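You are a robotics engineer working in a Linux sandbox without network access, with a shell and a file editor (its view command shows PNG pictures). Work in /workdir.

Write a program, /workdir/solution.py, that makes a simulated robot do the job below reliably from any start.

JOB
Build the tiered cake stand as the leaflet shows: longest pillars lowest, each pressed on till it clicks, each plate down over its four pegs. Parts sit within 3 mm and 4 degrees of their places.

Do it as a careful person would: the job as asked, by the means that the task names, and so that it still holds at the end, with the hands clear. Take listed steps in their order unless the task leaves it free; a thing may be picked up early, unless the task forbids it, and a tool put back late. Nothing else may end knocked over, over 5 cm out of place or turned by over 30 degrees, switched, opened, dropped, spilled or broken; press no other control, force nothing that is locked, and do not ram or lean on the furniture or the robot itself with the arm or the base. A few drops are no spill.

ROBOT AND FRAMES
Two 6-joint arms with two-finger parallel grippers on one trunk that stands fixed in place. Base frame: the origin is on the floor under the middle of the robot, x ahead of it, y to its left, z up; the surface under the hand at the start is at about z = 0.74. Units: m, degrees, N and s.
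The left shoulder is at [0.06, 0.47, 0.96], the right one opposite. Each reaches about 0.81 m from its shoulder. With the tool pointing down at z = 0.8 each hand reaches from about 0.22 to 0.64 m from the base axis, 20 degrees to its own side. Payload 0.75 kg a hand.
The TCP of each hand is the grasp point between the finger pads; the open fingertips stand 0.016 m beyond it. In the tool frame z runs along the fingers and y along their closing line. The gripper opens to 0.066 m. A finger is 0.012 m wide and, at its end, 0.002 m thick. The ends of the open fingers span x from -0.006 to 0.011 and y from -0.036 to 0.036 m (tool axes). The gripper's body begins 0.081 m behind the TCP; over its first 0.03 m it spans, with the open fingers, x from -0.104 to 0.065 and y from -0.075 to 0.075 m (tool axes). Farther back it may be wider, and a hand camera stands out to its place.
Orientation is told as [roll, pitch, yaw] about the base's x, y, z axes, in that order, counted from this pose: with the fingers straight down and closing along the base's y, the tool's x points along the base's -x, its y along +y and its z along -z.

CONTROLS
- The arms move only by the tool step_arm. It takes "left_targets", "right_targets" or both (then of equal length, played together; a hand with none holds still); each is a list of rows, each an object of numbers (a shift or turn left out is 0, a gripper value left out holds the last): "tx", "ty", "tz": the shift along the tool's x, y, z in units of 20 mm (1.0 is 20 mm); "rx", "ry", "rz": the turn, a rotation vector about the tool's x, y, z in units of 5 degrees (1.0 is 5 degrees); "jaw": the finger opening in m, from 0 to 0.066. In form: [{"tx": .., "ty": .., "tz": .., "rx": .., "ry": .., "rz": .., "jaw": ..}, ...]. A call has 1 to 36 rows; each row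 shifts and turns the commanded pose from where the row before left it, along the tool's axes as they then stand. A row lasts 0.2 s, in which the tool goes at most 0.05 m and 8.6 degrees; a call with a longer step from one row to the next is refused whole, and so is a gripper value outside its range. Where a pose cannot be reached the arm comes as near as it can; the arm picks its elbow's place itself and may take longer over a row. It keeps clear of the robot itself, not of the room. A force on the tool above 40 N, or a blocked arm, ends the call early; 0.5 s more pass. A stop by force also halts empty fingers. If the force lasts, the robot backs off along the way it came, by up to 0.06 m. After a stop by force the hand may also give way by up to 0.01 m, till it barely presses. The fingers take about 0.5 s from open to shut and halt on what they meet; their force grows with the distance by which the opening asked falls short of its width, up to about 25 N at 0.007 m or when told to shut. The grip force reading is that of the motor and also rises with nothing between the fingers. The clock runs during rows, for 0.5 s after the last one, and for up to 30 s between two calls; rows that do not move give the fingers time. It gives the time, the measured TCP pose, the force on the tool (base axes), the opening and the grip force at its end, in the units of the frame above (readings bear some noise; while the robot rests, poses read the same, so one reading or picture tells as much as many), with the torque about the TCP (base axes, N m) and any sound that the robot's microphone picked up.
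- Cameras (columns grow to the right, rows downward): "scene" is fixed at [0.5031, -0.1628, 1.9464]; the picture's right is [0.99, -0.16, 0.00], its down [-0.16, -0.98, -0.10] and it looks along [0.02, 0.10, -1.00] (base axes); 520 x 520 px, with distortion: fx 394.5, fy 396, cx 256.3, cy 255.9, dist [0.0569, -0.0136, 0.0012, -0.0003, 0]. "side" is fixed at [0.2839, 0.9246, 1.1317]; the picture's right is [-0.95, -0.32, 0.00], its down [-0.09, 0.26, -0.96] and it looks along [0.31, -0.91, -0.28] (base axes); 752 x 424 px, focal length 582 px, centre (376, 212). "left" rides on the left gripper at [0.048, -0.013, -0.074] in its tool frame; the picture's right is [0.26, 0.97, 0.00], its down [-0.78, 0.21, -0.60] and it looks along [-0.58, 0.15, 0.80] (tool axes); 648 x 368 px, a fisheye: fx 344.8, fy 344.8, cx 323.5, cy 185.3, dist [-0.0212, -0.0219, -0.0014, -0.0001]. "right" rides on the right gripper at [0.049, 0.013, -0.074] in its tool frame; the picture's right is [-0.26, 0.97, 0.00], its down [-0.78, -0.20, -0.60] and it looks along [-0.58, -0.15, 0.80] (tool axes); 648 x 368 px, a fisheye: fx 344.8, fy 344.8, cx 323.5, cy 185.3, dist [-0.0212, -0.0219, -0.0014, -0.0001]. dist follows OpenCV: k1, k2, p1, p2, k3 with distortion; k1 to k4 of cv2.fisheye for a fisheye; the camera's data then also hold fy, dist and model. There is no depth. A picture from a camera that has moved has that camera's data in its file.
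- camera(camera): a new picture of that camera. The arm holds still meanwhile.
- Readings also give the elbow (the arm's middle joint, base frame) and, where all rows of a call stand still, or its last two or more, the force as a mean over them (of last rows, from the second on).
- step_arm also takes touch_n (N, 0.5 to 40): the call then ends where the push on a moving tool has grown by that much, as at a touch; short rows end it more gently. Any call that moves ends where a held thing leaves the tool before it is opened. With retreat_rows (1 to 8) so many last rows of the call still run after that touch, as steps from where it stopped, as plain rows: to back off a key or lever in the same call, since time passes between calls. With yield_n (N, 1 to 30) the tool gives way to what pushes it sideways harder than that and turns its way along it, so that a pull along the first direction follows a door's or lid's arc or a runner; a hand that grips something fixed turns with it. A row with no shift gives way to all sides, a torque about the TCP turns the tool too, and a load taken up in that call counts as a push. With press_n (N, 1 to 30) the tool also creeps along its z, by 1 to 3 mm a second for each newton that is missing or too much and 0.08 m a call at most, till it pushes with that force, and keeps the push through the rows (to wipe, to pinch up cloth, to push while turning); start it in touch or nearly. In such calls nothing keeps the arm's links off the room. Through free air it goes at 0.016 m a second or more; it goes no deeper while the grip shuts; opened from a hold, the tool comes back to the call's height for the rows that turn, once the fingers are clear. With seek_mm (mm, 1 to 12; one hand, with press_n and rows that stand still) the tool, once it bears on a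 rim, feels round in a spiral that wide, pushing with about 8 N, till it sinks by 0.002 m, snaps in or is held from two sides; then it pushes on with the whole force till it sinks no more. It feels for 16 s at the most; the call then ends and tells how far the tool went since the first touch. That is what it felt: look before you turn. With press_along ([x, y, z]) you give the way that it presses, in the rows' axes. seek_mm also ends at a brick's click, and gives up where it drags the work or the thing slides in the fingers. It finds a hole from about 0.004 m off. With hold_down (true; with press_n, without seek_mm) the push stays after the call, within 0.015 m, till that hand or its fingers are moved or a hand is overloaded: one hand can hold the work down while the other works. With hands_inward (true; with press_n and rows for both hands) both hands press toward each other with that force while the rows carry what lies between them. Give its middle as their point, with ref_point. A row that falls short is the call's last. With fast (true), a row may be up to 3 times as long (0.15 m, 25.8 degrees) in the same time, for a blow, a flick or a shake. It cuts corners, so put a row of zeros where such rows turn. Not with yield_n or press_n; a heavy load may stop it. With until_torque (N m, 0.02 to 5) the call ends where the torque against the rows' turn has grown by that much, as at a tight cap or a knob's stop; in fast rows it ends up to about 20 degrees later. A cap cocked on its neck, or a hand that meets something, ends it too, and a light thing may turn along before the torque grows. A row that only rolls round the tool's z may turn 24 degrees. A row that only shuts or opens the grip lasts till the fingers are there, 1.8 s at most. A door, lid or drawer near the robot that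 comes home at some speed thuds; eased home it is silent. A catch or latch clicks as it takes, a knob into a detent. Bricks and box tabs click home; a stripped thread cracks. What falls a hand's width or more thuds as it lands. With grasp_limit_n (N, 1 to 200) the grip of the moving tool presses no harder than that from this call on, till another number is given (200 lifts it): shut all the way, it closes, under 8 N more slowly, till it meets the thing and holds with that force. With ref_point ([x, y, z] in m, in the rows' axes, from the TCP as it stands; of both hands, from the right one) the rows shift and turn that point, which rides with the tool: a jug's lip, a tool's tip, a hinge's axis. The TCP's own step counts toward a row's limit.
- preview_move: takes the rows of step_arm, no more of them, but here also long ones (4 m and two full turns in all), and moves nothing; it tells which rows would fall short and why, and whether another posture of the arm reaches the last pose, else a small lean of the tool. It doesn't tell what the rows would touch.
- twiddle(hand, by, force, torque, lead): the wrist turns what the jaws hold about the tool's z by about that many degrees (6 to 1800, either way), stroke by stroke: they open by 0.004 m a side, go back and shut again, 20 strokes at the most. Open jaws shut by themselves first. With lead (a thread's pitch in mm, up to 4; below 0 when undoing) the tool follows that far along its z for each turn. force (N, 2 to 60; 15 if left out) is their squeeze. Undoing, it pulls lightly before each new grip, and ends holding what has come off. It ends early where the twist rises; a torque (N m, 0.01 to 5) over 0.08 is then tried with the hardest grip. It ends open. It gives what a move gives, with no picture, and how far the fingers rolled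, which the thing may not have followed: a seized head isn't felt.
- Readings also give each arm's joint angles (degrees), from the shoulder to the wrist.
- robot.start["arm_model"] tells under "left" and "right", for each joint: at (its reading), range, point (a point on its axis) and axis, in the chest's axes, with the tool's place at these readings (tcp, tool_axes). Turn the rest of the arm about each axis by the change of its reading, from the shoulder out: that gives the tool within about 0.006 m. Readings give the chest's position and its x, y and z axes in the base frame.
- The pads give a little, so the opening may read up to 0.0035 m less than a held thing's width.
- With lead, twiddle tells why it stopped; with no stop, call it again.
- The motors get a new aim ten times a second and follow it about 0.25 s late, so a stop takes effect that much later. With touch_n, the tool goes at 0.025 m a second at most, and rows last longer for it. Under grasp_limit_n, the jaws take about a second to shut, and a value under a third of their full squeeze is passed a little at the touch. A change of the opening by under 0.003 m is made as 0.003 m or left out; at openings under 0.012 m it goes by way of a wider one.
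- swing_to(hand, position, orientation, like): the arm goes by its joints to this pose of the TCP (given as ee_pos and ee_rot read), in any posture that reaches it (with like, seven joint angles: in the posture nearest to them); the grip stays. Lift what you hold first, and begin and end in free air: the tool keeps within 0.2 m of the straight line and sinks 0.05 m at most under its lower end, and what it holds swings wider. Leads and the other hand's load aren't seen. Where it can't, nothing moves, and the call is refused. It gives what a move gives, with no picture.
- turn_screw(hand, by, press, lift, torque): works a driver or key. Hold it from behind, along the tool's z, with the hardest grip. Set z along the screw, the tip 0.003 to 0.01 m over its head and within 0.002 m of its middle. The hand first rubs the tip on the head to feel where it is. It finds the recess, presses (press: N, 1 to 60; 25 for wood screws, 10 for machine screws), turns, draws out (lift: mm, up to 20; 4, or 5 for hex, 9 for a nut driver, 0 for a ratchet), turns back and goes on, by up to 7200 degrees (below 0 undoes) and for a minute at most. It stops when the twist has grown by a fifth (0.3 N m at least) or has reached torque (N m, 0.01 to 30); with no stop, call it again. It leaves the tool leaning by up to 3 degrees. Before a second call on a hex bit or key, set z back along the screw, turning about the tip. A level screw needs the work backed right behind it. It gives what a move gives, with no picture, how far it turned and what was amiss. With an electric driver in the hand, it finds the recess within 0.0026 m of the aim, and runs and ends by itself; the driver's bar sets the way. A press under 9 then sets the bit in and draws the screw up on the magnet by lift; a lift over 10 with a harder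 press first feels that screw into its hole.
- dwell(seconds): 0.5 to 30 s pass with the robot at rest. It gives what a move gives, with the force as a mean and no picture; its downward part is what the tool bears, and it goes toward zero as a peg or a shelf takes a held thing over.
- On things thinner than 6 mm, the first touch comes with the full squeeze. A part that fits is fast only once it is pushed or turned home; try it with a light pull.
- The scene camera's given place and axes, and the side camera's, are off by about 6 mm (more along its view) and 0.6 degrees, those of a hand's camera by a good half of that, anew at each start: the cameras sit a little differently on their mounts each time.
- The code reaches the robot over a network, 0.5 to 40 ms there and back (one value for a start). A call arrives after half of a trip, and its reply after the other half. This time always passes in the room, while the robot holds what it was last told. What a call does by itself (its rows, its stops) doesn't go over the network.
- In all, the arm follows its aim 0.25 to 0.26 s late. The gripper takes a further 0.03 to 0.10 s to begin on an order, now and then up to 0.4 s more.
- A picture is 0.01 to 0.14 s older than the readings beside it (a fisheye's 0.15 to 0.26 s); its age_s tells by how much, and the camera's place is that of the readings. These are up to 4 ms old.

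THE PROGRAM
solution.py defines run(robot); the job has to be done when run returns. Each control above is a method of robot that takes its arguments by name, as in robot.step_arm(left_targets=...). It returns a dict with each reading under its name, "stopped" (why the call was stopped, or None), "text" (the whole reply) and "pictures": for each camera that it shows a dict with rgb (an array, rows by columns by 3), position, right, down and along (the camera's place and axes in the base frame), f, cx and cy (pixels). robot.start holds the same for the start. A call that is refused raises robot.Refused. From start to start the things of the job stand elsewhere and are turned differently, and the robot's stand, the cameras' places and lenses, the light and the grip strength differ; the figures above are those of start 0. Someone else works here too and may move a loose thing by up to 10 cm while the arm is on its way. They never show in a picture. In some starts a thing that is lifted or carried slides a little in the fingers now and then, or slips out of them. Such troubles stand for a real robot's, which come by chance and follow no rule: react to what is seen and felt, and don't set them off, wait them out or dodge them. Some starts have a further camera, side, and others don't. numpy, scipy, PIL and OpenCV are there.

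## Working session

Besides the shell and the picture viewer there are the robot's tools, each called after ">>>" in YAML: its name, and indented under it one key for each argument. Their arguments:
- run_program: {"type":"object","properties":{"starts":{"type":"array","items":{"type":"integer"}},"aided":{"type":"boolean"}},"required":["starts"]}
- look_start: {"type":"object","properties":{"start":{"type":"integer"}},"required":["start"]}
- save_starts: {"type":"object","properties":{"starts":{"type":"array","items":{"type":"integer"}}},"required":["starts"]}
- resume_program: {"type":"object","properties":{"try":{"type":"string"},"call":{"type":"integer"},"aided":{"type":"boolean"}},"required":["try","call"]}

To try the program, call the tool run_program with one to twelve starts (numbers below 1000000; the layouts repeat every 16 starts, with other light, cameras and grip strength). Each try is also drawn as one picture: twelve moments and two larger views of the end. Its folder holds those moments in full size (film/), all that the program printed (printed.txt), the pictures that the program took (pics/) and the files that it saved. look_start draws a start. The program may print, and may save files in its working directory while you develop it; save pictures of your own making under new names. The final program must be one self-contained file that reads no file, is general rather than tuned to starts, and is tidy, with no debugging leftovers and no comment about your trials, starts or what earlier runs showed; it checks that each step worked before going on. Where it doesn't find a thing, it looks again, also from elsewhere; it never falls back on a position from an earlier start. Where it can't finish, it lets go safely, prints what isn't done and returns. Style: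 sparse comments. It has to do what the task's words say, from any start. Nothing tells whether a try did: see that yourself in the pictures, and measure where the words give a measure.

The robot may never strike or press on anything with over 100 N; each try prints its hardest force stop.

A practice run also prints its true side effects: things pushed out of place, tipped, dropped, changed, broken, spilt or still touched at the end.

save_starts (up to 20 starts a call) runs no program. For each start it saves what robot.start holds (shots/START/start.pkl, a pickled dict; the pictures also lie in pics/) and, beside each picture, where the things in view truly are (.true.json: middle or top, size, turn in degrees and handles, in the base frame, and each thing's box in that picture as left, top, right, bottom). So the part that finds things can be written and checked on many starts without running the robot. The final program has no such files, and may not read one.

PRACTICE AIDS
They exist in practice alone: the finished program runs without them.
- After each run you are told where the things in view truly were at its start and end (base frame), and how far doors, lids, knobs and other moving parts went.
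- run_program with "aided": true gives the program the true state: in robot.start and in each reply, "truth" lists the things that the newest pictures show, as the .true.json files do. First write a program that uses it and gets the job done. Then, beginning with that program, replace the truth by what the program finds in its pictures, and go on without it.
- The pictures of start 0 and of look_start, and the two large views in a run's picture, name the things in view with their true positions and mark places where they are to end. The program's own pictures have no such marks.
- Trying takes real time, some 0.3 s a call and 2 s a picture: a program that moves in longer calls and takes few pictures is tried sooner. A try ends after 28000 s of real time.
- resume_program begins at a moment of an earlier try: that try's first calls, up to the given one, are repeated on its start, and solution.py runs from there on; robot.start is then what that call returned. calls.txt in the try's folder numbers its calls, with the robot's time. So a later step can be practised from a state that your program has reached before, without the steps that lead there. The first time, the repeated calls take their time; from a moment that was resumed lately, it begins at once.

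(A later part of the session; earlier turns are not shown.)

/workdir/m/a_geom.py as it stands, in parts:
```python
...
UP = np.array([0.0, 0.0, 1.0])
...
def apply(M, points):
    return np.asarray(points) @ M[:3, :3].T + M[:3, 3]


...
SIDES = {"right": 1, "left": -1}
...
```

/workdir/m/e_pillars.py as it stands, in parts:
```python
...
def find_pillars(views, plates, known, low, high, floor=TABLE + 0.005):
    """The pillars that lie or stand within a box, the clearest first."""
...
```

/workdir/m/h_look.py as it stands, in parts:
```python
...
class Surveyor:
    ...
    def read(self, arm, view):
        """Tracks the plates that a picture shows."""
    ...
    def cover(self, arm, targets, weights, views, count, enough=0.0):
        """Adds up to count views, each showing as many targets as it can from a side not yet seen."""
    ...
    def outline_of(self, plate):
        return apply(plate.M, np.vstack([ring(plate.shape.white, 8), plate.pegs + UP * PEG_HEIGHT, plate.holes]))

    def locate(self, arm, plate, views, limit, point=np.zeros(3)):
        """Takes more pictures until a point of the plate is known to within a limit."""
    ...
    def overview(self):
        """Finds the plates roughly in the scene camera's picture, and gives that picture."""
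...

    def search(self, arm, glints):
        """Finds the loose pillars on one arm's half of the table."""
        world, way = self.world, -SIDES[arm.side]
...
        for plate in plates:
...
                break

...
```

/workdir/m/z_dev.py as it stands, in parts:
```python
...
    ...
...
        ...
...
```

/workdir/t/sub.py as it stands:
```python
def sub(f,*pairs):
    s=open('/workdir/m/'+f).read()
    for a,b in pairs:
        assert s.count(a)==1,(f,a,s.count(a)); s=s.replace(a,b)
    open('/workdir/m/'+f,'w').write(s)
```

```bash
        middle = self.plates[0].M[1, 3]
        plates = [plate for plate in world.spare if way * (plate.M[1, 3] - middle) > 0] + [world.top]
        glints = glints[way * (glints[:, 1] - middle) > 0]
        world.loose = [pillar for pillar in world.loose if way * (pillar.middle[1] - middle) < 0]
        outlines = [self.outline_of(plate) for plate in plates]
        views = self.cover(arm, outlines[0], np.ones(len(outlines[0])), [], 1)
        targets = np.vstack([glints, *outlines])
        self.cover(arm, targets, np.where(np.arange(len(targets)) < len(glints), 1, 0.45), views, 6, 2.5)
        for plate in plates:
            self.locate(arm, plate, views, 0.004)
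        box = np.sort([[0.24, middle - way * 0.03], [world.leaflet[0], way * 0.72]], 0)
        known, found = list(world.loose), []
        for again in (False, True):
            for view in views:
                self.read(arm, view)
            found = find_pillars(views, self.plates, known, *box)
            world.loose = known + found
            LOG.say("found", [(p.tier, "S" if p.standing else "L", p.middle.round(3).tolist(), p.note) for p in found])  # DEV
            ends = np.array([apply(pillar.M, UP * z) for pillar in found for z in (0.003, pillar.body)])
            count = len(views)
            if again or not found or len(self.cover(arm, ends, np.ones(len(ends)), views, 3, 1.0 + 0.08 * len(ends))) == count:
                break

    def survey(self, arms):
        scene = self.overview()
        glints = self.glints(scene)
        for arm in arms:
            self.search(arm, glints)
        if self.world.table is None:
            self.scene_shift = np.mean([plate.M[:3, 3] - middle for plate, middle in scene.middles.items()], 0)
            scene.M = moved(scene.M, self.scene_shift)
            self.world.table = Table(scene, self.plates)

    def confirm(self, arm, pillar):
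        """Checks from just above that a pillar lies as it did, with nothing new beside it."""
        view, before = self.look(arm), pillar.middle
        share = fit_loose(pillar, [view], self.world.obstacles(pillar), (12, 8, 5, 3), 0.0007)
        evidence = gold_evidence(view, self.plates, [other for other in self.world.loose if other is not pillar])
        _, mean = support(pillar, [view], [evidence])
        strange = cv2.erode((explain(view, evidence, view.silhouette(pillar.cylinders())) > 0.5).astype(np.uint8), np.ones((11, 11)))
        strange &= view.silhouette(upright(pose(p=pillar.middle), [(0, 0, -0.01, 0.03, 0.07)]))
        LOG.say("  confirm %d share %.2f mean %.2f strange %d" % (len(LOG.calls), share, mean, strange.sum()), ((pillar.middle - before) * 1e3).round(1))  # DEV
        if share < 0.35 or mean < 0.2 or norm(pillar.middle - before) > 0.012:
            raise Trouble("a %s pillar is not where it was" % PILLAR_NAMES[pillar.tier])
        return strange.sum() < 60
E
cat > m/i_job.py <<'E'


# ---------------------------------------------------------------- the job

HOPS = np.vstack([np.zeros((2, 3)), ring(0.0025, 6), ring(0.0045, 8, phase=0.4)])
ANY_SEAT = {50: 0, 55: 0, 45: 0, 60: 0.5}
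PATIENCE = 10


class Builder(Surveyor):
    def __init__(self, robot):
        super().__init__(robot)
        self.stale, self.wary, self.drags = list(self.arms), True, 0
        self.origin = None

    def nearest_first(self, point):
        return sorted(self.arms, key=lambda arm: norm(point - shoulder(arm.side)))

    def lower_onto(self, arm, M, jaw):
        """Brings the open fingers straight down around a part."""
        arm.set_jaw(jaw)
        for height in (0.06, 0.025, 0):
            goal = moved(M, UP * height)
            if arm.tool[2, 3] > goal[2, 3] + 0.008 or not height:
                arm.glide(goal)
            else:
                goal[2, 3] = arm.tool[2, 3]
            LOG.miss(arm, goal)  # DEV
            arm.trim(goal, 0.0015 if height else 0.001)
            LOG.miss(arm, goal)  # DEV
            if norm(arm.tool[:3, 3] - goal[:3, 3]) > 0.004:
                raise Trouble("something is in the way of the %s hand" % arm.side)

    def close_on(self, arm, width):
        arm.set_jaw(0)
        LOG.say("  closed", arm.opening)  # DEV
        if not width - 0.0065 < arm.opening < width + 0.003:
            raise Trouble("the %s hand did not get a proper hold" % arm.side)

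    def take(self, plan):
        arm, part = plan.arm, plan.part
        hold = inverse(part.M) @ plan.pick.M
        LOG.say("take", arm.side, getattr(part, "tier", "plate"), "cost %.1f" % plan.cost, part.M[:3, 3].round(3), "angle %.0f" % np.degrees(np.arccos(-hold[2, 2])), plan.pick.jaw, "stage" if plan.rest is not None else "")  # DEV
        arm.jaw = WIDE
        self.swing_over(arm, plan.pick.M)
        if isinstance(part, Plate):
            if len(self.locate(arm, part, [self.look(arm)], 0.002)) > 1:
                self.swing_over(arm, part.M @ hold)
            width = 2 * KNOB_RADIUS + 0.002
        else:
            if not self.confirm(arm, part) and self.wary:
                self.wary = False
                raise Trouble("something new lies beside a pillar")
            width = part.body + 0.008 if abs(hold[2, 1]) > 0.7 else 2 * SHAFT + 0.002
        self.lower_onto(arm, part.M @ hold, plan.pick.jaw)
        self.close_on(arm, width)
        arm.grip(part)
        self.origin, self.wary = part.M, True
        if part in self.world.loose:
            self.world.loose.remove(part)
        self.rise(arm)

    def let_go(self, arm, jaw):
        arm.relax()
        if arm.part:
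            arm.part.M = arm.carried
        part, arm.part = arm.part, None
        arm.set_jaw(jaw)
        return part

    def set_down(self, arm, M, jaw):
        """Lowers the load until it rests, and lets go."""
        self.swing_over(arm, M)
        arm.glide(moved(M, 0.012 * UP))
        arm.trim(moved(M, 0.012 * UP), 0.002)
        arm.glide(moved(M, -0.002 * UP), 0.004, learn=False)
        for depth in (0.005, 0.008, 0.011, 0.014):
            before = arm.tool[2, 3]
            arm.glide(moved(M, -depth * UP), learn=False)
            LOG.miss(arm, M)  # DEV
            if before - arm.tool[2, 3] < 0.0012:
                break
        return self.let_go(arm, jaw)

    def lay(self, arm, rests):
        for rest in rests:
            drop = self.world.lay_down(arm, arm.part, arm.hold, rest)
            if drop.M is not None:
                pillar = self.set_down(arm, drop.M, drop.jaw)
                pillar.M = along(pillar.M[:3, 2] * [1, 1, 0], [*pillar.M[:2, 3], rest[2, 3]])
                self.world.loose.append(pillar)
                return self.rise(arm)
        raise Trouble("there is no place to lay a pillar")

    def stage(self, plan):
        self.take(plan)
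        self.lay(plan.arm, [plan.rest])

    def clear_site(self):
        """Moves one pillar that the base would run into or that the stand would hem in, if there is one."""
        world, base = self.world, self.plates[0].M[:3, 3]
        for pillar in world.loose:
            if min(norm(pillar.middle - world.site), norm(pillar.middle - base)) < 0.22:
                arm = self.nearest_first(pillar.middle)[0]
                way = upright(pose(), [(*(base + t * (world.site - base))[:2], TABLE, TRAY + 0.02, SHAPES[0].radius) for t in (0.5, 1)])
                hit = (cylinder_gaps(apply(pillar.M, np.outer([0, 0.5, 1], UP * pillar.body)), way).min() < COLLAR + 0.008
                       and norm(world.site - base) > 0.01)
                later = world.direct_plan(arm, pillar, world.outlook(pillar.tier), ANY_SEAT)
                if hit or (later.cost > 4 and later.cost > world.direct_plan(arm, pillar, solids([]), ANY_SEAT).cost + 1) or (
                        later.cost > 4 and cylinder_gaps(pillar.middle[None], world.outlook(0)).min() < 0.07):
                    plan = world.staging_plan(arm, pillar, arm, ANY_SEAT)
                    if plan.part and not getattr(pillar, "cleared", False):
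                        pillar.cleared = True
                        self.stage(plan)
                        return True
        return False

    def drag_base(self):
        """Draws the base by a peg toward the site."""
        base = self.plates[0]
        shift = (self.world.site - base.M[:3, 3]) * [1, 1, 0]
        shift /= np.ceil(norm(shift) / 0.055)
        self.drags += 1
        plan = cheapest([self.world.drag_plan(arm, shift) for arm in self.arms], NO_PLAN)
        if plan.part is None:
            return
        arm, hold = plan.arm, inverse(base.M) @ plan.pick.M
        LOG.say("drag", arm.side, shift.round(3), "cost %.1f" % plan.cost)  # DEV
        arm.jaw = WIDE
        self.swing_over(arm, plan.pick.M)
        if len(self.locate(arm, base, [self.look(arm)], 0.002, hold[:3, 3])) > 1:
            self.swing_over(arm, base.M @ hold)
        self.lower_onto(arm, base.M @ hold, plan.pick.jaw)
        self.close_on(arm, 2 * PEG_RADIUS + 0.001)
        start = arm.tool
        for part in np.linspace(0, 1, 4)[1:]:
            arm.glide(moved(start, shift * part), 0.004, force=3 * unit(shift), learn=False, rest=1)
            LOG.miss(arm, moved(start, shift * part))  # DEV
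        self.let_go(arm, plan.pick.jaw)
        self.tracker.expect(base, moved(base.M, (arm.tool - start)[:3, 3] * [1, 1, 0]), 0.012, 0.0005, rad(0.1), 0.5)
        base.turn_known = False
        self.rise(arm)
        arm.jaw = WIDE
        self.locate(arm, base, [], 0.002)

    def plan_pillar(self):
        world = self.world
        pillars = [pillar for pillar in world.loose if pillar.tier == world.top.level]
        if not pillars:
            raise Trouble("no %s pillar is to be found" % PILLAR_NAMES[world.top.level])
        for world.squeeze in (0, 0.002, 0.004):
            best, seats = NO_PLAN, {}
            for arm in self.nearest_first(np.mean([pillar.middle for pillar in pillars], 0)):
                seats[arm] = world.seat_costs(arm)
                for pillar in pillars:
                    best = world.direct_plan(arm, pillar, world.obstacles(pillar), seats[arm], best)
                if best.cost < min(seats[arm].values()) + 2.5 < np.inf:
                    return best
            setter = next((arm for arm in seats if min(seats[arm].values()) < 8), min(seats, key=lambda arm: min(seats[arm].values())))
            neighbours = [other for other in world.loose if other not in pillars
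                          and min(norm(other.middle - pillar.middle) for pillar in pillars) < 0.09]
            for group, seat_costs, extra in ((pillars, seats[setter], 1), (neighbours, ANY_SEAT, 6)):
                for pillar in group if best.cost > extra else ():
                    if pillar.moves < 3:
                        plan = world.staging_plan(self.nearest_first(pillar.middle)[0], pillar, setter, seat_costs)
                        best = cheapest([plan._replace(cost=plan.cost + extra + 2 * pillar.moves)], best)
            if best.part and min(seats[setter].values()) < np.inf:
                return best
        raise Trouble("no %s pillar can be brought to its peg" % PILLAR_NAMES[world.top.level])

    def check_hold(self, arm):
        """Looks at how the pillar lies in the fingers."""
        view = self.look(arm)
        arm.part.M = arm.carried
        share, before = fit_held(arm.part, view), arm.hold
        if share < 0.3:
            raise Trouble("the pillar does not lie in the hand as it should")
        arm.grip(arm.part)
        LOG.say("  held %d share %.2f angle %.1f" % (len(LOG.calls), share, np.degrees(np.arccos(-arm.hold[2, 2]))), arm.part.notes, "foot", ((inverse(arm.hold) - inverse(before))[:3, 3] * 1e3).round(1))  # DEV
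        return view

    def set_pillar(self, arm):
        top, index, seat = self.world.top, self.world.next_peg(arm), self.world.seat(arm, arm.hold)
        if seat.M is None:
            raise Trouble("the %s arm cannot bring the pillar to its peg" % arm.side)

        def over_peg(shift):
            return pose(rot(2, heading_of(seat.M)), apply(top.M, top.pegs[index]) + shift) @ arm.hold

        self.swing_over(arm, seat.M)
        if len(self.locate(arm, top, [self.check_hold(arm)], 0.0015, top.pegs[index])) > 1:
            self.swing_over(arm, over_peg(0))
        self.link.heard = ""
        for hop in HOPS:
            arm.glide(over_peg(hop + 0.017 * UP))
            self.check_hold(arm)
            arm.trim(over_peg(hop + 0.015 * UP), 0.0005, inverse(arm.hold)[:3, 3])
            LOG.miss(arm, over_peg(hop + 0.015 * UP))  # DEV
            arm.glide(over_peg(hop - 0.001 * UP), 0.003, learn=False)
            LOG.miss(arm, over_peg(hop))  # DEV
            height = arm.tool[2, 3] - over_peg(0)[2, 3]
            for depth in arm.press((4, 8, 12, 15, 18, 21, 24)):
                LOG.say("   press h %.1f" % ((height - depth) * 1e3), self.link.heard, arm.opening)  # DEV
                if "snap" in self.link.heard or not -0.005 < height - depth < 0.0055:
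                    break
            self.tracker.loosen(top, 0.0007, rad(0.4))
            if "snap" in self.link.heard:
                self.let_go(arm, seat.jaw)
                top.filled.add(index)
                return self.rise(arm)
            arm.relax()
            arm.glide(moved(arm.tool, 0.012 * UP), learn=False)
        raise Trouble("a pillar would not click onto its peg")

    def mount_pillar(self):
        plan = self.plan_pillar()
        if plan.rest is None:
            self.take(plan)
            self.set_pillar(plan.arm)
        else:
            plan.part.moves += 1
            self.stage(plan)

    def check_plate(self, arm):
        """Looks at how the plate hangs in the fingers."""
        plate, view = arm.part, arm.picture()
        self.tracker.begin(view)
        self.tracker.expect(plate, arm.carried, 0.0015, 0.0015, rad(2), rad(2))
        shown, before = self.tracker.track(view, plate, solids([])), arm.hold
        if shown:
            arm.grip(plate)
        D = inverse(arm.hold) @ before  # DEV
        LOG.say("  hang", len(LOG.calls), shown, getattr(view, "note", None), ((inverse(arm.hold) - inverse(before))[:3, 3] * 1e3).round(1), np.degrees(turn_between(inverse(before), inverse(arm.hold))).round(1))  # DEV
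        return shown

    def mount_plate(self, plate):
        world, below = self.world, self.world.top
        for world.squeeze in (0, 0.002, 0.004):
            plan = cheapest([world.plate_plan(arm, plate) for arm in self.arms], NO_PLAN)
            if plan.part:
                break
        else:
            raise Trouble("the %s is out of reach" % plate.shape.name)
        arm, hold = plan.arm, inverse(plate.M) @ plan.pick.M
        index = int(np.argmin([world.home_cost(arm, arm.solve(plan.pick.M), home @ hold) for home in world.homes(plate)]))

        def home(shift=0):
            return moved(world.homes(plate)[index], shift) @ arm.hold

        arm.jaw = WIDE
        self.swing_over(arm, moved(world.homes(plate)[index] @ hold, 0.02 * UP))
        self.locate(arm, below, [self.look(arm)], 0.001, below.pegs[0])
        self.take(plan._replace(pick=plan.pick._replace(M=plate.M @ hold)))
        self.check_plate(arm)
        self.swing_over(arm, home())
        for hop in HOPS:
            arm.glide(home(hop + 0.015 * UP))
            self.check_plate(arm)
            arm.trim(home(hop + 0.013 * UP), 0.0005)
            LOG.miss(arm, home(hop + 0.013 * UP))  # DEV
            arm.glide(home(hop - 0.001 * UP), 0.003, learn=False)
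            LOG.miss(arm, home(hop))  # DEV
            height = arm.tool[2, 3] - home()[2, 3]
            for depth in arm.press((3, 6)):
                LOG.say("   press h %.1f" % ((height - depth) * 1e3), self.link.heard, arm.opening)  # DEV
            if abs(height - depth) < 0.003:
                break
            arm.relax()
            arm.glide(moved(arm.tool, 0.01 * UP), learn=False)
        else:
            raise Trouble("the %s would not go over its pegs" % plate.shape.name)
        self.let_go(arm, 0.044)
        M = world.homes(plate)[index]
        plate.placed, plate.seat = True, inverse(below.M) @ M
        self.tracker.expect(plate, M, 0.0015, 0.003, rad(2), rad(1.5))
        self.rise(arm)
        arm.jaw = WIDE
        self.locate(arm, plate, [], 0.002)
        LOG.say("  plate lies", ((plate.M - M)[:3, 3] * 1e3).round(1), np.degrees(turn_between(M, plate.M)).round(1))  # DEV
        self.tracker.expect(plate, pose(rot(2, np.arctan2(plate.M[1, 0], plate.M[0, 0])), [*plate.M[:2, 3], M[2, 3]]), 0.001, 0.0005, rad(0.15), rad(0.5))

    def recover(self):
        """Frees the hands after a step went wrong."""
        for arm in self.arms:
            if arm.part and arm.opening < 0.006:
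                arm.part = None
            if not arm.part and arm.jaw == 0:
                self.let_go(arm, min(arm.opening + 0.022, WIDE))
            if np.abs(arm.q - PARKED).max() > rad(6):
                self.stale = [arm]
                self.rise(arm)
            if isinstance(arm.part, Pillar):
                arm.part.M = arm.carried
                self.lay(arm, [rest for _, rest in self.world.rests(arm, arm.part, arm, ANY_SEAT)])
            elif arm.part:
                plate = self.set_down(arm, self.origin @ arm.hold, 0.044)
                self.tracker.expect(plate, self.origin, 0.005, 0.002, rad(0.3), rad(5))
                self.rise(arm)
            arm.jaw = WIDE
        self.stale = self.stale or list(self.arms)

    def step(self):
        world, top = self.world, self.world.top
        if self.stale:
            self.survey(self.stale)
            if any(self.missing()) and len(self.stale) == 1:
                self.survey([arm for arm in self.arms if arm not in self.stale])
            self.stale, world.site = [], self.plates[0].M[:3, 3] if self.plates[0].filled else world.best_site()
            LOG.say("missing", self.missing(), "site", world.site.round(3), (world.site - self.plates[0].M[:3, 3]).round(3))  # DEV
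        elif len(top.filled) == 4:
            self.mount_plate(world.spare[0])
        elif self.plates[0].filled or not self.clear_site():
            if not self.plates[0].filled and self.drags < 4 and norm((world.site - top.M[:3, 3])[:2]) > 0.012:
                self.drag_base()
            else:
                self.mount_pillar()

    def build(self):
        troubles, shaken = 0, False
        while self.world.spare and troubles < PATIENCE:
            try:
                LOG.snap(self, "step")  # DEV
                if shaken:
                    self.recover()
                shaken = False
                self.step()
            except (Trouble, self.link.robot.Refused) as trouble:
                print("Trying again:", trouble)
                LOG.trouble(trouble)  # DEV
                troubles, shaken = troubles + 1, True
        if shaken:
            self.recover()
        for arm in self.arms:
            self.park(arm)


def run(robot):
    builder = Builder(robot)
    LOG.start(builder)  # DEV
    try:  # DEV
        builder.build()
    finally: LOG.save()  # DEV
E
python3 - <<'E'
exec(open('/workdir/t/sub.py').read())
sub('b_parts.py',("self.tier, self.M, self.mass = tier, M, 0.02","self.tier, self.M, self.mass, self.moves = tier, M, 0.02, 0"))
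E
cat > m/z_dev.py <<'E'
import pickle, os, time, copy, traceback  # DEV
class Log:  # DEV
    def __init__(s): s.calls=[]; s.snaps=[]; s.lines=[]; s.t0=time.process_time(); s.first=0; s.stop=None  # DEV
    def call(s,control,args,r):  # DEV
        r=dict(r); r['pictures']={k:{a:b for a,b in v.items() if a!='rgb'} for k,v in (r.get('pictures') or {}).items()}  # DEV
        s.calls.append(dict(name=control,args=args,r=r))  # DEV
    def say(s,*a): s.lines.append(' '.join(map(str,a)).replace('np.float64','').replace('np.int64',''))  # DEV
    def miss(s,arm,M): s.say('    miss',len(s.calls),((arm.tool-M)[:3,3]*1e3).round(1),'%.1f'%np.degrees(norm(turn_between(arm.tool,M))))  # DEV
    def trouble(s,t):  # DEV
        s.say('TROUBLE',len(s.calls),t); s.ntrouble=getattr(s,'ntrouble',0)+1  # DEV
        if s.ntrouble>=OPT.get('troubles',99): raise SystemExit  # DEV
    def snap(s,b,kind):  # DEV
        def part(p): return None if p is None else (('plate',p.level) if isinstance(p,Plate) else dict(vars(p)))  # DEV
        st=dict(kind=kind,n=len(s.calls),x=b.tracker.x,P=b.tracker.P,mounts=b.tracker.mounts,plates=[{k:v for k,v in vars(p).items() if k!='shape'} for p in b.plates],loose=[dict(vars(p)) for p in b.world.loose],world={k:v for k,v in vars(b.world).items() if k not in('plates','loose','table')},arms=[dict({k:v for k,v in vars(a).items() if k not in('link','tracker','lens','part')},part=part(a.part)) for a in b.arms],job={k:v for k,v in vars(b).items() if k not in('link','tracker','plates','world','arms','stale')},stale=[a.side for a in getattr(b,'stale',[])])  # DEV
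        s.snaps.append(copy.deepcopy(st)); s.table=vars(b.world.table) if b.world.table else None  # DEV
        if kind=='step':  # DEV
            s.say('STEP',len(s.calls),'clock',b.link.readings['clock'],'cpu %.0f'%(time.process_time()-s.t0)); s.save()  # DEV
            if sum(t['kind']=='step' for t in s.snaps)>OPT.get('steps',999): raise SystemExit  # DEV
    def restore(s,b,st,table):  # DEV
        st=copy.deepcopy(st); b.tracker.x,b.tracker.P,b.tracker.mounts=st['x'],st['P'],st['mounts']  # DEV
        def pillar(d): p=Pillar(d['tier'],d['M']); vars(p).update(d); return p  # DEV
        for p,d in zip(b.plates,st['plates']): vars(p).update(d)  # DEV
        b.world.loose=[pillar(d) for d in st['loose']]; vars(b.world).update(st['world']); vars(b).update(st['job']); b.stale=[a for a in b.arms if a.side in st['stale']]  # DEV
        if table: b.world.table=Table.__new__(Table); vars(b.world.table).update(table)  # DEV
        for a,d in zip(b.arms,st['arms']): vars(a).update(d); a.part=None if d['part'] is None else b.plates[d['part'][1]] if isinstance(d['part'],tuple) else pillar(d['part'])  # DEV
    def start(s,b):  # DEV
        s.begin=dict(b.link.robot.start,pictures={k:{a:c for a,c in v.items() if a!='rgb'} for k,v in b.link.robot.start['pictures'].items()})  # DEV
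        if OPT.get('resume'):  # DEV
            L=pickle.load(open('/workdir/runs/%s/log.pkl'%OPT['resume'][0],'rb')); n=OPT['resume'][1]  # DEV
            s.restore(b,[t for t in L['snaps'] if t['n']==n and t['kind']=='step'][0],L['table']); s.calls=L['calls'][:n]; s.first=n; s.begin=L['begin']  # DEV
            b.link.readings=[c['r'] for c in s.calls if c['name']!='camera'][-1]  # DEV
    def save(s):  # DEV
        pickle.dump(dict(calls=s.calls,snaps=s.snaps,table=getattr(s,'table',None),begin=s.begin,first=s.first),open('log.pkl','wb')); open('log.txt','w').write('\n'.join(s.lines)+'\n')  # DEV
LOG=Log()  # DEV
OPT={}  # DEV
E
cat > t/build.py <<'E'
import glob,sys,re
s=''.join(open(f).read() for f in sorted(glob.glob('/workdir/m/*.py')))
if len(sys.argv)>1 and sys.argv[1]=='final':
    s=s.replace('    try:  # DEV\n        builder.build()\n','    builder.build()\n')
    s=''.join(l for l in s.splitlines(True) if not l.rstrip().endswith('# DEV')).rstrip()+'\n'
else:
    opt=eval('dict(%s)'%(sys.argv[1] if len(sys.argv)>1 else ''))
    s+='OPT.update(%r)\n'%opt
    s=s.replace('raise SystemExit','raise Halt').replace('    finally: LOG.save()','    except Halt: pass\n    finally: LOG.save()')+'class Halt(BaseException): pass\n'
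    if 'resume' in opt:
        s=s.replace('    builder = Builder(robot)\n','''    L=pickle.load(open('/workdir/runs/%s/log.pkl'%OPT['resume'][0],'rb'))
    robot.start.update({k:v for k,v in L['begin'].items() if k!='pictures'}); robot.start['pictures']={k:dict(v,rgb=np.zeros((368,648,3),np.uint8)) for k,v in L['begin']['pictures'].items()}
    builder = Builder(robot)\n''')
compile(s,'solution.py','exec'); open('/workdir/solution.py','w').write(s); print(len(s.splitlines()),'lines')
E
python3 t/build.py "steps=3,troubles=2"
```

```text
runs/012_start25:
calls.txt
film
film.png
log.pkl
pics
printed.txt
solution.py

runs/012_start25/pics:
000_left.json
000_left.png
000_right.json
000_right.png
000_scene.json
000_scene.png
000_side.json
000_side.png
005_scene.json
005_scene.png
1 3.6 s step_arm
2 7.1 s step_arm
3 8.1 s dwell
4 8.2 s camera
5 11.3 s step_arm
1978 lines
```

>>> run_program:
  starts: [25]
  aided: true

```text
start 25: the program ran to its end; ended at 188 s after 97 calls; force stops 0; side effects: none; picture: runs/013_start25/film.png
truly, at the start (base frame, m): cake stand base middle [0.513, -0.032, 0.754], turned -89.0 degrees; large cake plate middle [0.55, -0.341, 0.759], turned -100.0 degrees; medium cake plate middle [0.58, 0.275, 0.759], turned -92.0 degrees; small cake plate middle [0.42, 0.346, 0.77], turned -92.0 degrees; long pillar middle [0.436, -0.23, 0.789], turned -100.0 degrees; long pillar middle [0.426, -0.289, 0.789], turned -100.0 degrees; long pillar middle [0.416, -0.348, 0.789], turned -100.0 degrees; long pillar middle [0.406, -0.408, 0.789], turned -100.0 degrees; medium pillar middle [0.38, -0.221, 0.782], turned -100.0 degrees; medium pillar middle [0.37, -0.28, 0.782], turned -100.0 degrees; medium pillar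 middle [0.351, -0.358, 0.76], turned -20.0 degrees; medium pillar middle [0.351, -0.398, 0.782], turned -100.0 degrees; short pillar middle [0.394, 0.262, 0.76], turned -122.0 degrees; short pillar middle [0.468, 0.216, 0.76], turned -100.0 degrees; short pillar middle [0.392, 0.13, 0.756], turned -134.0 degrees; short pillar middle [0.335, 0.169, 0.757], turned 133.0 degrees
truly, at the end (base frame, m): cake stand base middle [0.513, -0.032, 0.754], turned -88.0 degrees; large cake plate middle [0.55, -0.341, 0.759], turned -100.0 degrees; medium cake plate middle [0.58, 0.275, 0.759], turned -92.0 degrees; small cake plate middle [0.42, 0.346, 0.77], turned -92.0 degrees; long pillar middle [0.436, -0.23, 0.789], turned -100.0 degrees; long pillar middle [0.426, -0.289, 0.789], turned -100.0 degrees; long pillar middle [0.566, -0.082, 0.799], turned -152.0 degrees; long pillar middle [0.562, 0.02, 0.799], turned -159.0 degrees; medium pillar middle [0.38, -0.221, 0.782], turned -100.0 degrees; medium pillar middle [0.37, -0.28, 0.782], turned -100.0 degrees; medium pillar middle [0.35, -0.361, 0.76], turned -101.0 degrees; medium pillar middle [0.351, -0.398, 0.782], turned -100.0 degrees; short pillar middle [0.394, 0.262, 0.76], turned -122.0 degrees; short pillar middle [0.468, 0.216, 0.76], turned -100.0 degrees; short pillar middle [0.392, 0.13, 0.756], turned -134.0 degrees; short pillar middle [0.335, 0.169, 0.757], turned 133.0 degrees
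```

```bash
cd /workdir; cat runs/013_start25/log.txt | cut -c1-330; cat runs/013_start25/printed.txt | tail; grep swing runs/013_start25/calls.txt
```

```text
STEP 0 clock 0.0 cpu 0
  track 7 True (1, (54), 55, (5), 5, (0.6)) doubt 0.3 slack [ 0. -0.  0.]
 view right gain 13.9 of 16 [18. 38. 66. 11. 87. 46.]
  track 9 True (1, (36), 49, (4), 4, (0.5)) doubt 1.7 slack [-0. -0.  0.]
  track 9 False (0, (0), 27, (0), 0, (0.1)) doubt 76.9 slack [-0. -0.  0.]
 view right gain 23.9 of 47 [ 27.  -8. 137.   3.  38.  -4.]
  track 11 True (1, (38), 38, (3), 3, (0.8)) doubt 0.5 slack [-0.  0.  0.]
 view right gain 13.0 of 47 [ -4.   5. 135.  71.  43.  59.]
  track 13 False (0, (65), 65, (1), 1, (3.7)) doubt 76.7 slack [0. 0. 0.]
  track 13 True (1, (19), 26, (0), 0, (0.6)) doubt 1.4 slack [-0.   0.1 -0.1]
 view right gain 9.1 of 47 [44. 29. 81.  1. 70. 42.]
  track 15 True (1, (60), 60, (6), 6, (0.6)) doubt 0.3 slack [-0.  -0.1  0.1]
  track 15 True (0, (38), 39, (4), 4, (0.4)) doubt 1.0 slack [-0.  -0.   0.1]
 view right gain 4.7 of 47 [ 15.  41.  60.   6.  64. 162.]
  track 17 True (0, (53), 53, (3), 3, (1.9)) doubt 0.4 slack [ 0.   0.  -0.1]
 view right gain 3.2 of 47 [ 45.  53.  37.  12.  80. 133.]
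  track 19 True (1, (53), 53, (4), 5, (4.6)) doubt 0.3 slack [ 0.1 -0.2  0. ]
 view right gain 2.8 of 47 [-15.  44.  68.  44.  85.  63.]
  track 19 True (1, (63), 63, (7), 7, (0.2)) doubt 0.2 slack [-0.  -0.1  0.1]
  track 19 True (1, (38), 52, (4), 4, (0.3)) doubt 0.7 slack [-0.  -0.1 -0. ]
  track 19 True (0, (32), 33, (1), 1, (0.8)) doubt 0.9 slack [-0. -0. -0.]
  track 19 True (1, (42), 42, (3), 3, (0.2)) doubt 0.4 slack [-0.   0.1 -0. ]
  track 19 True (0, (63), 66, (1), 1, (4.0)) doubt 0.4 slack [ 0.2 -0.1 -0.2]
  track 19 True (1, (25), 35, (0), 0, (0.7)) doubt 0.5 slack [ 0.3 -0.1 -0.2]
  track 19 True (1, (66), 66, (6), 6, (0.3)) doubt 0.3 slack [ 0.1 -0.1  0. ]
  track 19 True (0, (41), 41, (3), 3, (0.4)) doubt 0.5 slack [ 0.  -0.   0.1]
  track 19 True (0, (54), 54, (3), 3, (1.0)) doubt 0.3 slack [-0.   0.1 -0.1]
  track 19 True (1, (55), 55, (4), 5, (3.8)) doubt 0.3 slack [ 0.1 -0.2  0. ]
found [(0, 'S', [0.429, -0.297, 0.787], (np.float32(0.85), (0.77), 0.74, [13318, 8714, 7227])), (0, 'S', [0.406, -0.415, 0.787], (np.float32(0.85), (0.71), 0.91, [12578, 8781, 7242])), (0, 'S', [0.417, -0.356, 0.787], (np.float32(0.84), (0.84), 0.87, [16044, 10464, 8030])), (1, 'L', [0.349, -0.364, 0.761], (np.float32(0.79), (0.
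  track 21 True (1, (32), 32, (4), 4, (0.4)) doubt 0.4 slack [ 0.  -0.1  0.1]
 view right gain 2.4 of 16 [ 37.  39.  59.  -4.  92. 156.]
  track 21 True (1, (65), 65, (7), 7, (0.3)) doubt 0.2 slack [-0.1 -0.   0.1]
  track 21 True (1, (37), 37, (3), 3, (0.3)) doubt 0.6 slack [-0.  0. -0.]
  track 21 True (0, (31), 32, (1), 1, (0.4)) doubt 0.7 slack [-0.   0.1  0. ]
  track 21 True (1, (42), 42, (4), 4, (0.1)) doubt 0.3 slack [ 0.   0.  -0.1]
  track 21 True (0, (64), 67, (1), 1, (2.7)) doubt 0.4 slack [ 0.2 -0.1 -0.2]
  track 21 True (1, (25), 27, (0), 0, (0.7)) doubt 0.4 slack [ 0.3 -0.1 -0.2]
  track 21 True (1, (67), 67, (6), 6, (0.3)) doubt 0.2 slack [ 0.1 -0.1  0.1]
  track 21 True (0, (41), 41, (3), 3, (0.4)) doubt 0.4 slack [-0.  -0.   0.1]
  track 21 True (0, (54), 54, (3), 3, (0.8)) doubt 0.3 slack [-0.   0.2 -0.1]
  track 21 True (1, (55), 55, (4), 5, (3.4)) doubt 0.3 slack [ 0.1 -0.2  0. ]
  track 21 True (1, (32), 32, (4), 4, (0.2)) doubt 0.4 slack [ 0.  -0.   0.1]
found [(0, 'S', [0.428, -0.297, 0.787], (np.float32(0.87), (0.75), 0.77, [15865, 10538, 8289])), (0, 'S', [0.406, -0.415, 0.787], (np.float32(0.87), (0.69), 0.9, [13875, 9315, 7830])), (1, 'L', [0.348, -0.364, 0.761], (np.float32(0.82), (0.72), 0.89, [13621, 12378, 9750])), (1, 'S', [0.384, -0.227, 0.781], (np.float32(0.8), (0.8
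  track 24 True (2, (68), 68, (8), 8, (2.7)) doubt 0.4 slack [ 0. -0.  0.]
 view left gain 14.3 of 16 [ 20.  26.  91.   3.  52. -11.]
  track 26 True (3, (53), 53, (2), 2, (2.8)) doubt 0.4 slack [ 0. -0.  0.]
  track 26 True (2, (60), 60, (8), 8, (3.2)) doubt 0.5 slack [-0.1 -0.1  0.2]
 view left gain 18.8 of 34 [ 44.  21. 100. -34.  69. -64.]
  track 28 True (0, (62), 62, (1), 1, (3.4)) doubt 0.8 slack [ 0.  -0.   0.1]
  track 28 True (3, (59), 64, (2), 3, (2.7)) doubt 1.3 slack [0.1 0.  0.1]
 view left gain 9.4 of 34 [53. 38. 66. -4. 75. 55.]
  track 30 True (3, (94), 96, (3), 4, (2.1)) doubt 1.0 slack [0.1 0.1 0.2]
  track 30 True (2, (32), 32, (1), 1, (8.5)) doubt 0.9 slack [0.  0.2 0.4]
 view left gain 7.1 of 34 [ 40.  39.  64.  -4.  75. 130.]
  track 33 True (2, (75), 76, (7), 7, (1.8)) doubt 0.3 slack [-0.1  0.1 -0.1]
  track 33 True (3, (96), 96, (2), 4, (6.1)) doubt 0.4 slack [-0.2  0.1 -0.4]
 view left gain 4.6 of 34 [  19.   43.   58.   -9.   64. -159.]
  track 35 True (3, (96), 96, (4), 4, (1.8)) doubt 0.4 slack [-0.1  0.2  0. ]
  track 35 True (2, (50), 50, (3), 3, (2.6)) doubt 0.4 slack [ 0.  -0.  -0.1]
 view left gain 3.5 of 34 [  11.   14.  108.   -4.   58. -109.]
  track 37 True (0, (69), 69, (2), 2, (1.2)) doubt 0.4 slack [ 0.  -0.1 -0.1]
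  track 37 True (1, (72), 72, (6), 7, (0.8)) doubt 0.3 slack [ 0.  -0.1 -0.1]
 view left gain 2.5 of 34 [  59.   52.   51.  -35.   38. -133.]
  track 37 True (2, (84), 84, (8), 8, (0.5)) doubt 0.3 slack [-0.   0.  -0.2]
  track 37 True (3, (59), 59, (3), 3, (1.5)) doubt 0.2 slack [ 0.2 -0.1  0.1]
  track 37 True (2, (65), 65, (8), 8, (0.5)) doubt 0.3 slack [ 0.2 -0.1  0.2]
  track 37 True (0, (65), 65, (2), 2, (0.7)) doubt 0.5 slack [0.  0.1 0.2]
  track 37 True (2, (26), 26, (0), 0, (0.2)) doubt 0.7 slack [0.1 0.1 0.2]
  track 37 True (3, (61), 66, (2), 3, (1.6)) doubt 0.5 slack [0.  0.1 0.1]
  track 37 True (3, (94), 96, (3), 4, (1.6)) doubt 0.5 slack [-0.2  0.1  0.3]
  track 37 True (2, (34), 34, (1), 1, (5.3)) doubt 0.5 slack [ 0.1 -0.   0.5]
  track 37 True (2, (78), 78, (7), 7, (0.4)) doubt 0.2 slack [-0.   0.1 -0.1]
  track 37 True (3, (96), 96, (2), 4, (3.1)) doubt 0.3 slack [-0.2  0.2 -0.3]
  track 37 True (3, (96), 96, (4), 4, (1.1)) doubt 0.3 slack [-0.   0.2  0.1]
  track 37 True (2, (51), 51, (4), 4, (1.6)) doubt 0.4 slack [ 0.   0.  -0.2]
  track 37 True (0, (69), 69, (2), 2, (0.9)) doubt 0.3 slack [ 0.  -0.1 -0.1]
  track 37 True (1, (72), 72, (6), 7, (0.5)) doubt 0.3 slack [ 0.1 -0.1 -0.1]
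found [(2, 'L', [0.394, 0.26, 0.761], (np.float32(0.81), (0.69), 0.84, [7717, 6873, 3744])), (2, 'L', [0.329, 0.169, 0.756], (np.float32(0.8), (0.59), 0.89, [6301, 5920, 4129])), (2, 'L', [0.389, 0.133, 0.758], (np.float32(0.79), (0.69), 0.89, [7546, 4665, 3981])), (2, 'L', [0.469, 0.216, 0.762], (np.float32(0.74), (0.69), 0.89,
missing [0, 0, 0] site [ 0.512 -0.033  0.758] [0. 0. 0.]
STEP 37 clock 89.8 cpu 16
take right 0 cost 0.3 [ 0.406 -0.415  0.75 ] angle 50 0.044 
  confirm 40 share 0.72 mean 0.91 strange 0 [-0.6  6.4  0.6]
    miss 42 [ 0.7  1.4 -0.2] 0.3
    miss 43 [-0.  -0.6 -1.1] 0.5
    miss 44 [-0.4 -0.7  2. ] 0.4
    miss 44 [-0.4 -0.7  2. ] 0.4
    miss 45 [ 1.4 -0.5  1.5] 0.4
    miss 46 [-0.5 -0.1 -1.1] 0.3
  closed 0.0162
  track 50 True (2, (46), 46, (3), 3, (3.6)) doubt 0.6 slack [-0.4  0.  -0. ]
  track 50 True (3, (92), 96, (3), 4, (0.3)) doubt 0.5 slack [-0.4 -0.1  0.1]
  held 50 share 0.67 angle 49.8 [(-0.0), (0.36)] foot [-0.4 -1.  -0.3]
  track 52 True (0, (34), 34, (0), 1, (0.6)) doubt 0.4 slack [0.  0.2 0.1]
 view right gain 5.8 of 12 [ 39.  37.  71.  16.  45. 150.]
  track 55 False (3, (66), 71, (0), 3, (1.3)) doubt 1.3 slack [0. 0. 0.]
  held 55 share 0.70 angle 49.8 [(-0.4), (0.46)] foot [ 0.1 -0.4  0.6]
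    miss 60 [0.8 0.4 1.1] 0.4
    miss 61 [0.2 2.1 3.9] 0.6
   press h 3.6  0.0162
   press h 3.2  0.0162
   press h 2.3  0.0162
   press h 1.0 snap 0.0165
STEP 68 clock 146.5 cpu 17
take right 0 cost 0.1 [ 0.417 -0.356  0.75 ] angle 50 0.044 
  confirm 70 share 0.78 mean 0.90 strange 0 [-1.7  6.9  0.6]
    miss 72 [-0.9 -0.7 -1.2] 0.3
    miss 72 [-0.9 -0.7 -1.2] 0.3
    miss 73 [-2.1  0.1 -0.7] 0.4
    miss 76 [-0.9  0.2  0.1] 0.4
    miss 77 [-1.1 -0.3 -0. ] 0.3
    miss 80 [-0.2  0.4 -0.8] 0.5
  closed 0.0162
  track 84 True (0, (36), 36, (1), 1, (1.6)) doubt 0.5 slack [-0.  -0.1 -0.3]
  track 84 True (3, (24), 24, (0), 0, (2.2)) doubt 0.9 slack [-0.2 -0.1 -0.2]
  held 84 share 0.66 angle 49.7 [(-0.0), (0.32)] foot [-0.2 -0.8  0.1]
  track 86 True (0, (37), 37, (1), 1, (2.3)) doubt 0.4 slack [ 0.2  0.  -0. ]
  held 86 share 0.71 angle 49.4 [(-0.4), (0.44)] foot [ 0.3  0.  -0. ]
    miss 91 [ 0.7 -0.4  0.7] 0.1
    miss 92 [1.4 0.9 3.1] 0.3
   press h 2.6  0.0162
   press h 1.8 snap 0.0162
STEP 97 clock 188.2 cpu 19
2 4.6 s swing_to
4 9.1 s swing_to
```

```bash
cd /workdir; python3 - <<'E'
exec(open('/workdir/t/sub.py').read())
s=open('m/h_look.py').read()
a=s.index('    def search('); b=s.index('        if self.world.table is None:')
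s=s[:a]+'''    def on_half(self, arm, points):
        return SIDES[arm.side] * (self.plates[0].M[1, 3] - points[..., 1]) > 0

    def scan(self, arm, glints):
        """Pictures of one arm's half of the table; the first one shows a whole plate."""
        plates = [plate for plate in self.world.spare if self.on_half(arm, plate.M[:3, 3])] + [self.world.top]
        outlines, glints = [self.outline_of(plate) for plate in plates], glints[self.on_half(arm, glints)]
        views = self.cover(arm, outlines[0], np.ones(len(outlines[0])), [], 1)
        targets = np.vstack([glints, *outlines])
        self.cover(arm, targets, np.where(np.arange(len(targets)) < len(glints), 1, 0.45), views, 6, 2.5)
        for plate in plates:
            self.locate(arm, plate, views, 0.004)
        return views

    def search(self, arm, views):
        """Finds the loose pillars on one arm's half of the table, looking again at those seen poorly."""
        world, way = self.world, SIDES[arm.side]
        known = [pillar for pillar in world.loose if not self.on_half(arm, pillar.middle)]
        box = np.sort([[0.24, self.plates[0].M[1, 3] + way * 0.03], [world.leaflet[0], -way * 0.72]], 0)
        for more in (3, 0):
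            LOG.quiet = True  # DEV
            for view in views:
                self.read(arm, view)
            LOG.quiet = False  # DEV
            found, count = find_pillars(views, self.plates, known, *box), len(views)
            world.loose = known + found
            LOG.say("found", " ".join("%d%s(%.3f %.3f %.3f|%.2f)" % (p.tier, "S" if p.standing else "L", *p.middle, p.note[3][0] / p.note[3][1]) for p in found))  # DEV
            ends = np.array([apply(pillar.M, UP * z) for pillar in found for z in (0.003, pillar.body)])
            if not found or len(self.cover(arm, ends, np.ones(len(ends)), views, more, 1 + 0.08 * len(ends))) == count:
                break

    def survey(self, arms):
        scene = self.overview()
        glints = self.glints(scene)
        for arm, views in reversed([(arm, self.scan(arm, glints)) for arm in arms]):
            self.search(arm, views)
'''+s[b:]
open('m/h_look.py','w').write(s)
sub('z_dev.py',("    def say(s,*a): s.lines","    quiet=False  # DEV\n    def say(s,*a): s.quiet or s.lines"))
E
cat > t/show.py <<'E'
import sys,re,glob
for d in sys.argv[1:]:
  for f in sorted(glob.glob('/workdir/runs/%s*/log.txt'%d)):
    print('==',f.split('/')[-2]); out=''
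    for l in open(f):
        l=l.strip(); w=l.split()
        if not w or w[0] in('view','miss','confirm','closed','held','press','track'):
            if not w: continue
            if w[0]=='track' and w[2]=='False': out+=' F%s'%w[3][1]
            if w[0]=='view': out+=' v'
            if w[0]=='confirm': out+=' c'+l[l.index('share')+6:][:4]+re.sub(r'\s+',',',l[l.index('['):].replace('[ ','['))+('' if w[7]=='0' else ' strange'+w[7])
            if w[0]=='held': out+=' h'+w[5]
            if w[0]=='press': out+=' '+w[2]+('!' if 'snap' in l else '')
            continue
        if w[0]=='STEP': out+='\n%s/%.0fs'%(w[1],float(w[3]))
        elif w[0]=='take': out+=' '+w[1][0]+w[2]+' $'+w[4]+' a'+w[w.index('angle')+1]+(' STAGE' if 'stage' in l else '')
        elif w[0]=='found': out+=' found'+''.join(x[:2] for x in re.findall(r'\d[SL]\(',l))
        else: out+=' '+re.sub(r'\s+',' ',l)
    print(out)
E
python3 t/build.py "troubles=3"
```

```text
1984 lines
```

>>> run_program:
  starts: [25]
  aided: true

```text
start 25: the program ran to its end; ended at 487 s after 274 calls; force stops 0; side effects: none; picture: runs/014_start25/film.png
truly, at the start (base frame, m): cake stand base middle [0.513, -0.032, 0.754], turned -89.0 degrees; large cake plate middle [0.55, -0.341, 0.759], turned -100.0 degrees; medium cake plate middle [0.58, 0.275, 0.759], turned -92.0 degrees; small cake plate middle [0.42, 0.346, 0.77], turned -92.0 degrees; long pillar middle [0.436, -0.23, 0.789], turned -100.0 degrees; long pillar middle [0.426, -0.289, 0.789], turned -100.0 degrees; long pillar middle [0.416, -0.348, 0.789], turned -100.0 degrees; long pillar middle [0.406, -0.408, 0.789], turned -100.0 degrees; medium pillar middle [0.38, -0.221, 0.782], turned -100.0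 degrees; medium pillar middle [0.37, -0.28, 0.782], turned -100.0 degrees; medium pillar middle [0.351, -0.358, 0.76], turned -20.0 degrees; medium pillar middle [0.351, -0.398, 0.782], turned -100.0 degrees; short pillar middle [0.394, 0.262, 0.76], turned -122.0 degrees; short pillar middle [0.468, 0.216, 0.76], turned -100.0 degrees; short pillar middle [0.392, 0.13, 0.756], turned -134.0 degrees; short pillar middle [0.335, 0.169, 0.757], turned 133.0 degrees
truly, at the end (base frame, m): cake stand base middle [0.513, -0.033, 0.754], turned -88.0 degrees; large cake plate middle [0.513, -0.033, 0.843], turned -134.0 degrees; medium cake plate middle [0.58, 0.275, 0.759], turned -92.0 degrees; small cake plate middle [0.42, 0.346, 0.77], turned -92.0 degrees; long pillar middle [0.463, -0.085, 0.799], turned -101.0 degrees; long pillar middle [0.46, 0.017, 0.799], turned -136.0 degrees; long pillar middle [0.565, -0.082, 0.799], turned -152.0 degrees; long pillar middle [0.562, 0.02, 0.799], turned -161.0 degrees; medium pillar middle [0.511, 0.021, 0.871], turned 154.0 degrees; medium pillar middle [0.567, -0.032, 0.871], turned -164.0 degrees; medium pillar middle [0.35, -0.361, 0.76], turned -101.0 degrees; medium pillar middle [0.514, -0.087, 0.871], turned 92.0 degrees; short pillar middle [0.394, 0.262, 0.76], turned -122.0 degrees; short pillar middle [0.468, 0.216, 0.76], turned -100.0 degrees; short pillar middle [0.392, 0.13, 0.756], turned -134.0 degrees; short pillar middle [0.335, 0.169, 0.757], turned 133.0 degrees
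Trying again: a medium pillar is not where it was
Trying again: a medium pillar is not where it was
Trying again: a medium pillar is not where it was
```

```bash
cd /workdir; python3 t/show.py 014; tail -5 runs/014_start25/printed.txt
```

```text
== 014_start25

0/0s v F0 v v v v v v v v v v v found2L2L2L2L found0S0S1L1S0S1S0S1S missing [0, 0, 0] site [ 0.512 -0.032 0.758] [0. 0. 0.]
30/72s r0 $0.3 a50 c0.79[-0.6,0.5,0.9] h49.5 v F3 h48.9 3.0 2.6 1.7!
62/129s r0 $0.1 a50 c0.79[-0.2,0.3,0.9] h49.8 h49.8 2.2 1.4!
83/163s r0 $0.1 a50 c0.75[-0.1,-0.3,0.9] h49.5 v h49.3 2.8 1.8!
113/221s r0 $0.1 a50 c0.80[-0.,-0.5,0.9] h50.6 h49.2 2.3 1.2!
134/253s rplate $0.4 a20 hang 152 True (1, (26), 29, (3), 3, (0.8)) [-0.4 0.6 -0.2] [ 0. -0.2 -0.2] hang 155 True (1, (29), 29, (3), 3, (0.3)) [ 0.3 0. -0.1] [0.1 0.2 0.3] -0.6! -0.6! v plate lies [-0.3 -0.1 -0.7] [ 0.2 -0.1 0.2]
168/302s r1 $0.1 a50 c0.80[0.1,-0.6,0.7] h49.5 v h48.9 2.1!
194/341s r1 $0.1 a50 c0.71[0.1,-0.4,0.7] h49.4 h48.9 3.6 2.8!
222/386s r1 $0.1 a50 c0.75[0.3,-0.2,0.7] h49.5 h49.2 3.1 2.0!
249/428s r1 $0.6 a50 c0.00[0.,0.,0.] TROUBLE 252 a medium pillar is not where it was
252/436s v v v found1L missing [0, 0, 0] site [ 0.511 -0.033 0.758] [0. 0. 0.]
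261/457s r1 $0.6 a50 c0.31[-0.1,0.6,-0.,] TROUBLE 263 a medium pillar is not where it was
263/461s v v v found1L missing [0, 0, 0] site [ 0.511 -0.033 0.759] [0. 0. 0.]
272/481s r1 $0.5 a50 c0.00[0.,0.,0.] TROUBLE 274 a medium pillar is not where it was
Trying again: a medium pillar is not where it was
Trying again: a medium pillar is not where it was
Trying again: a medium pillar is not where it was
```

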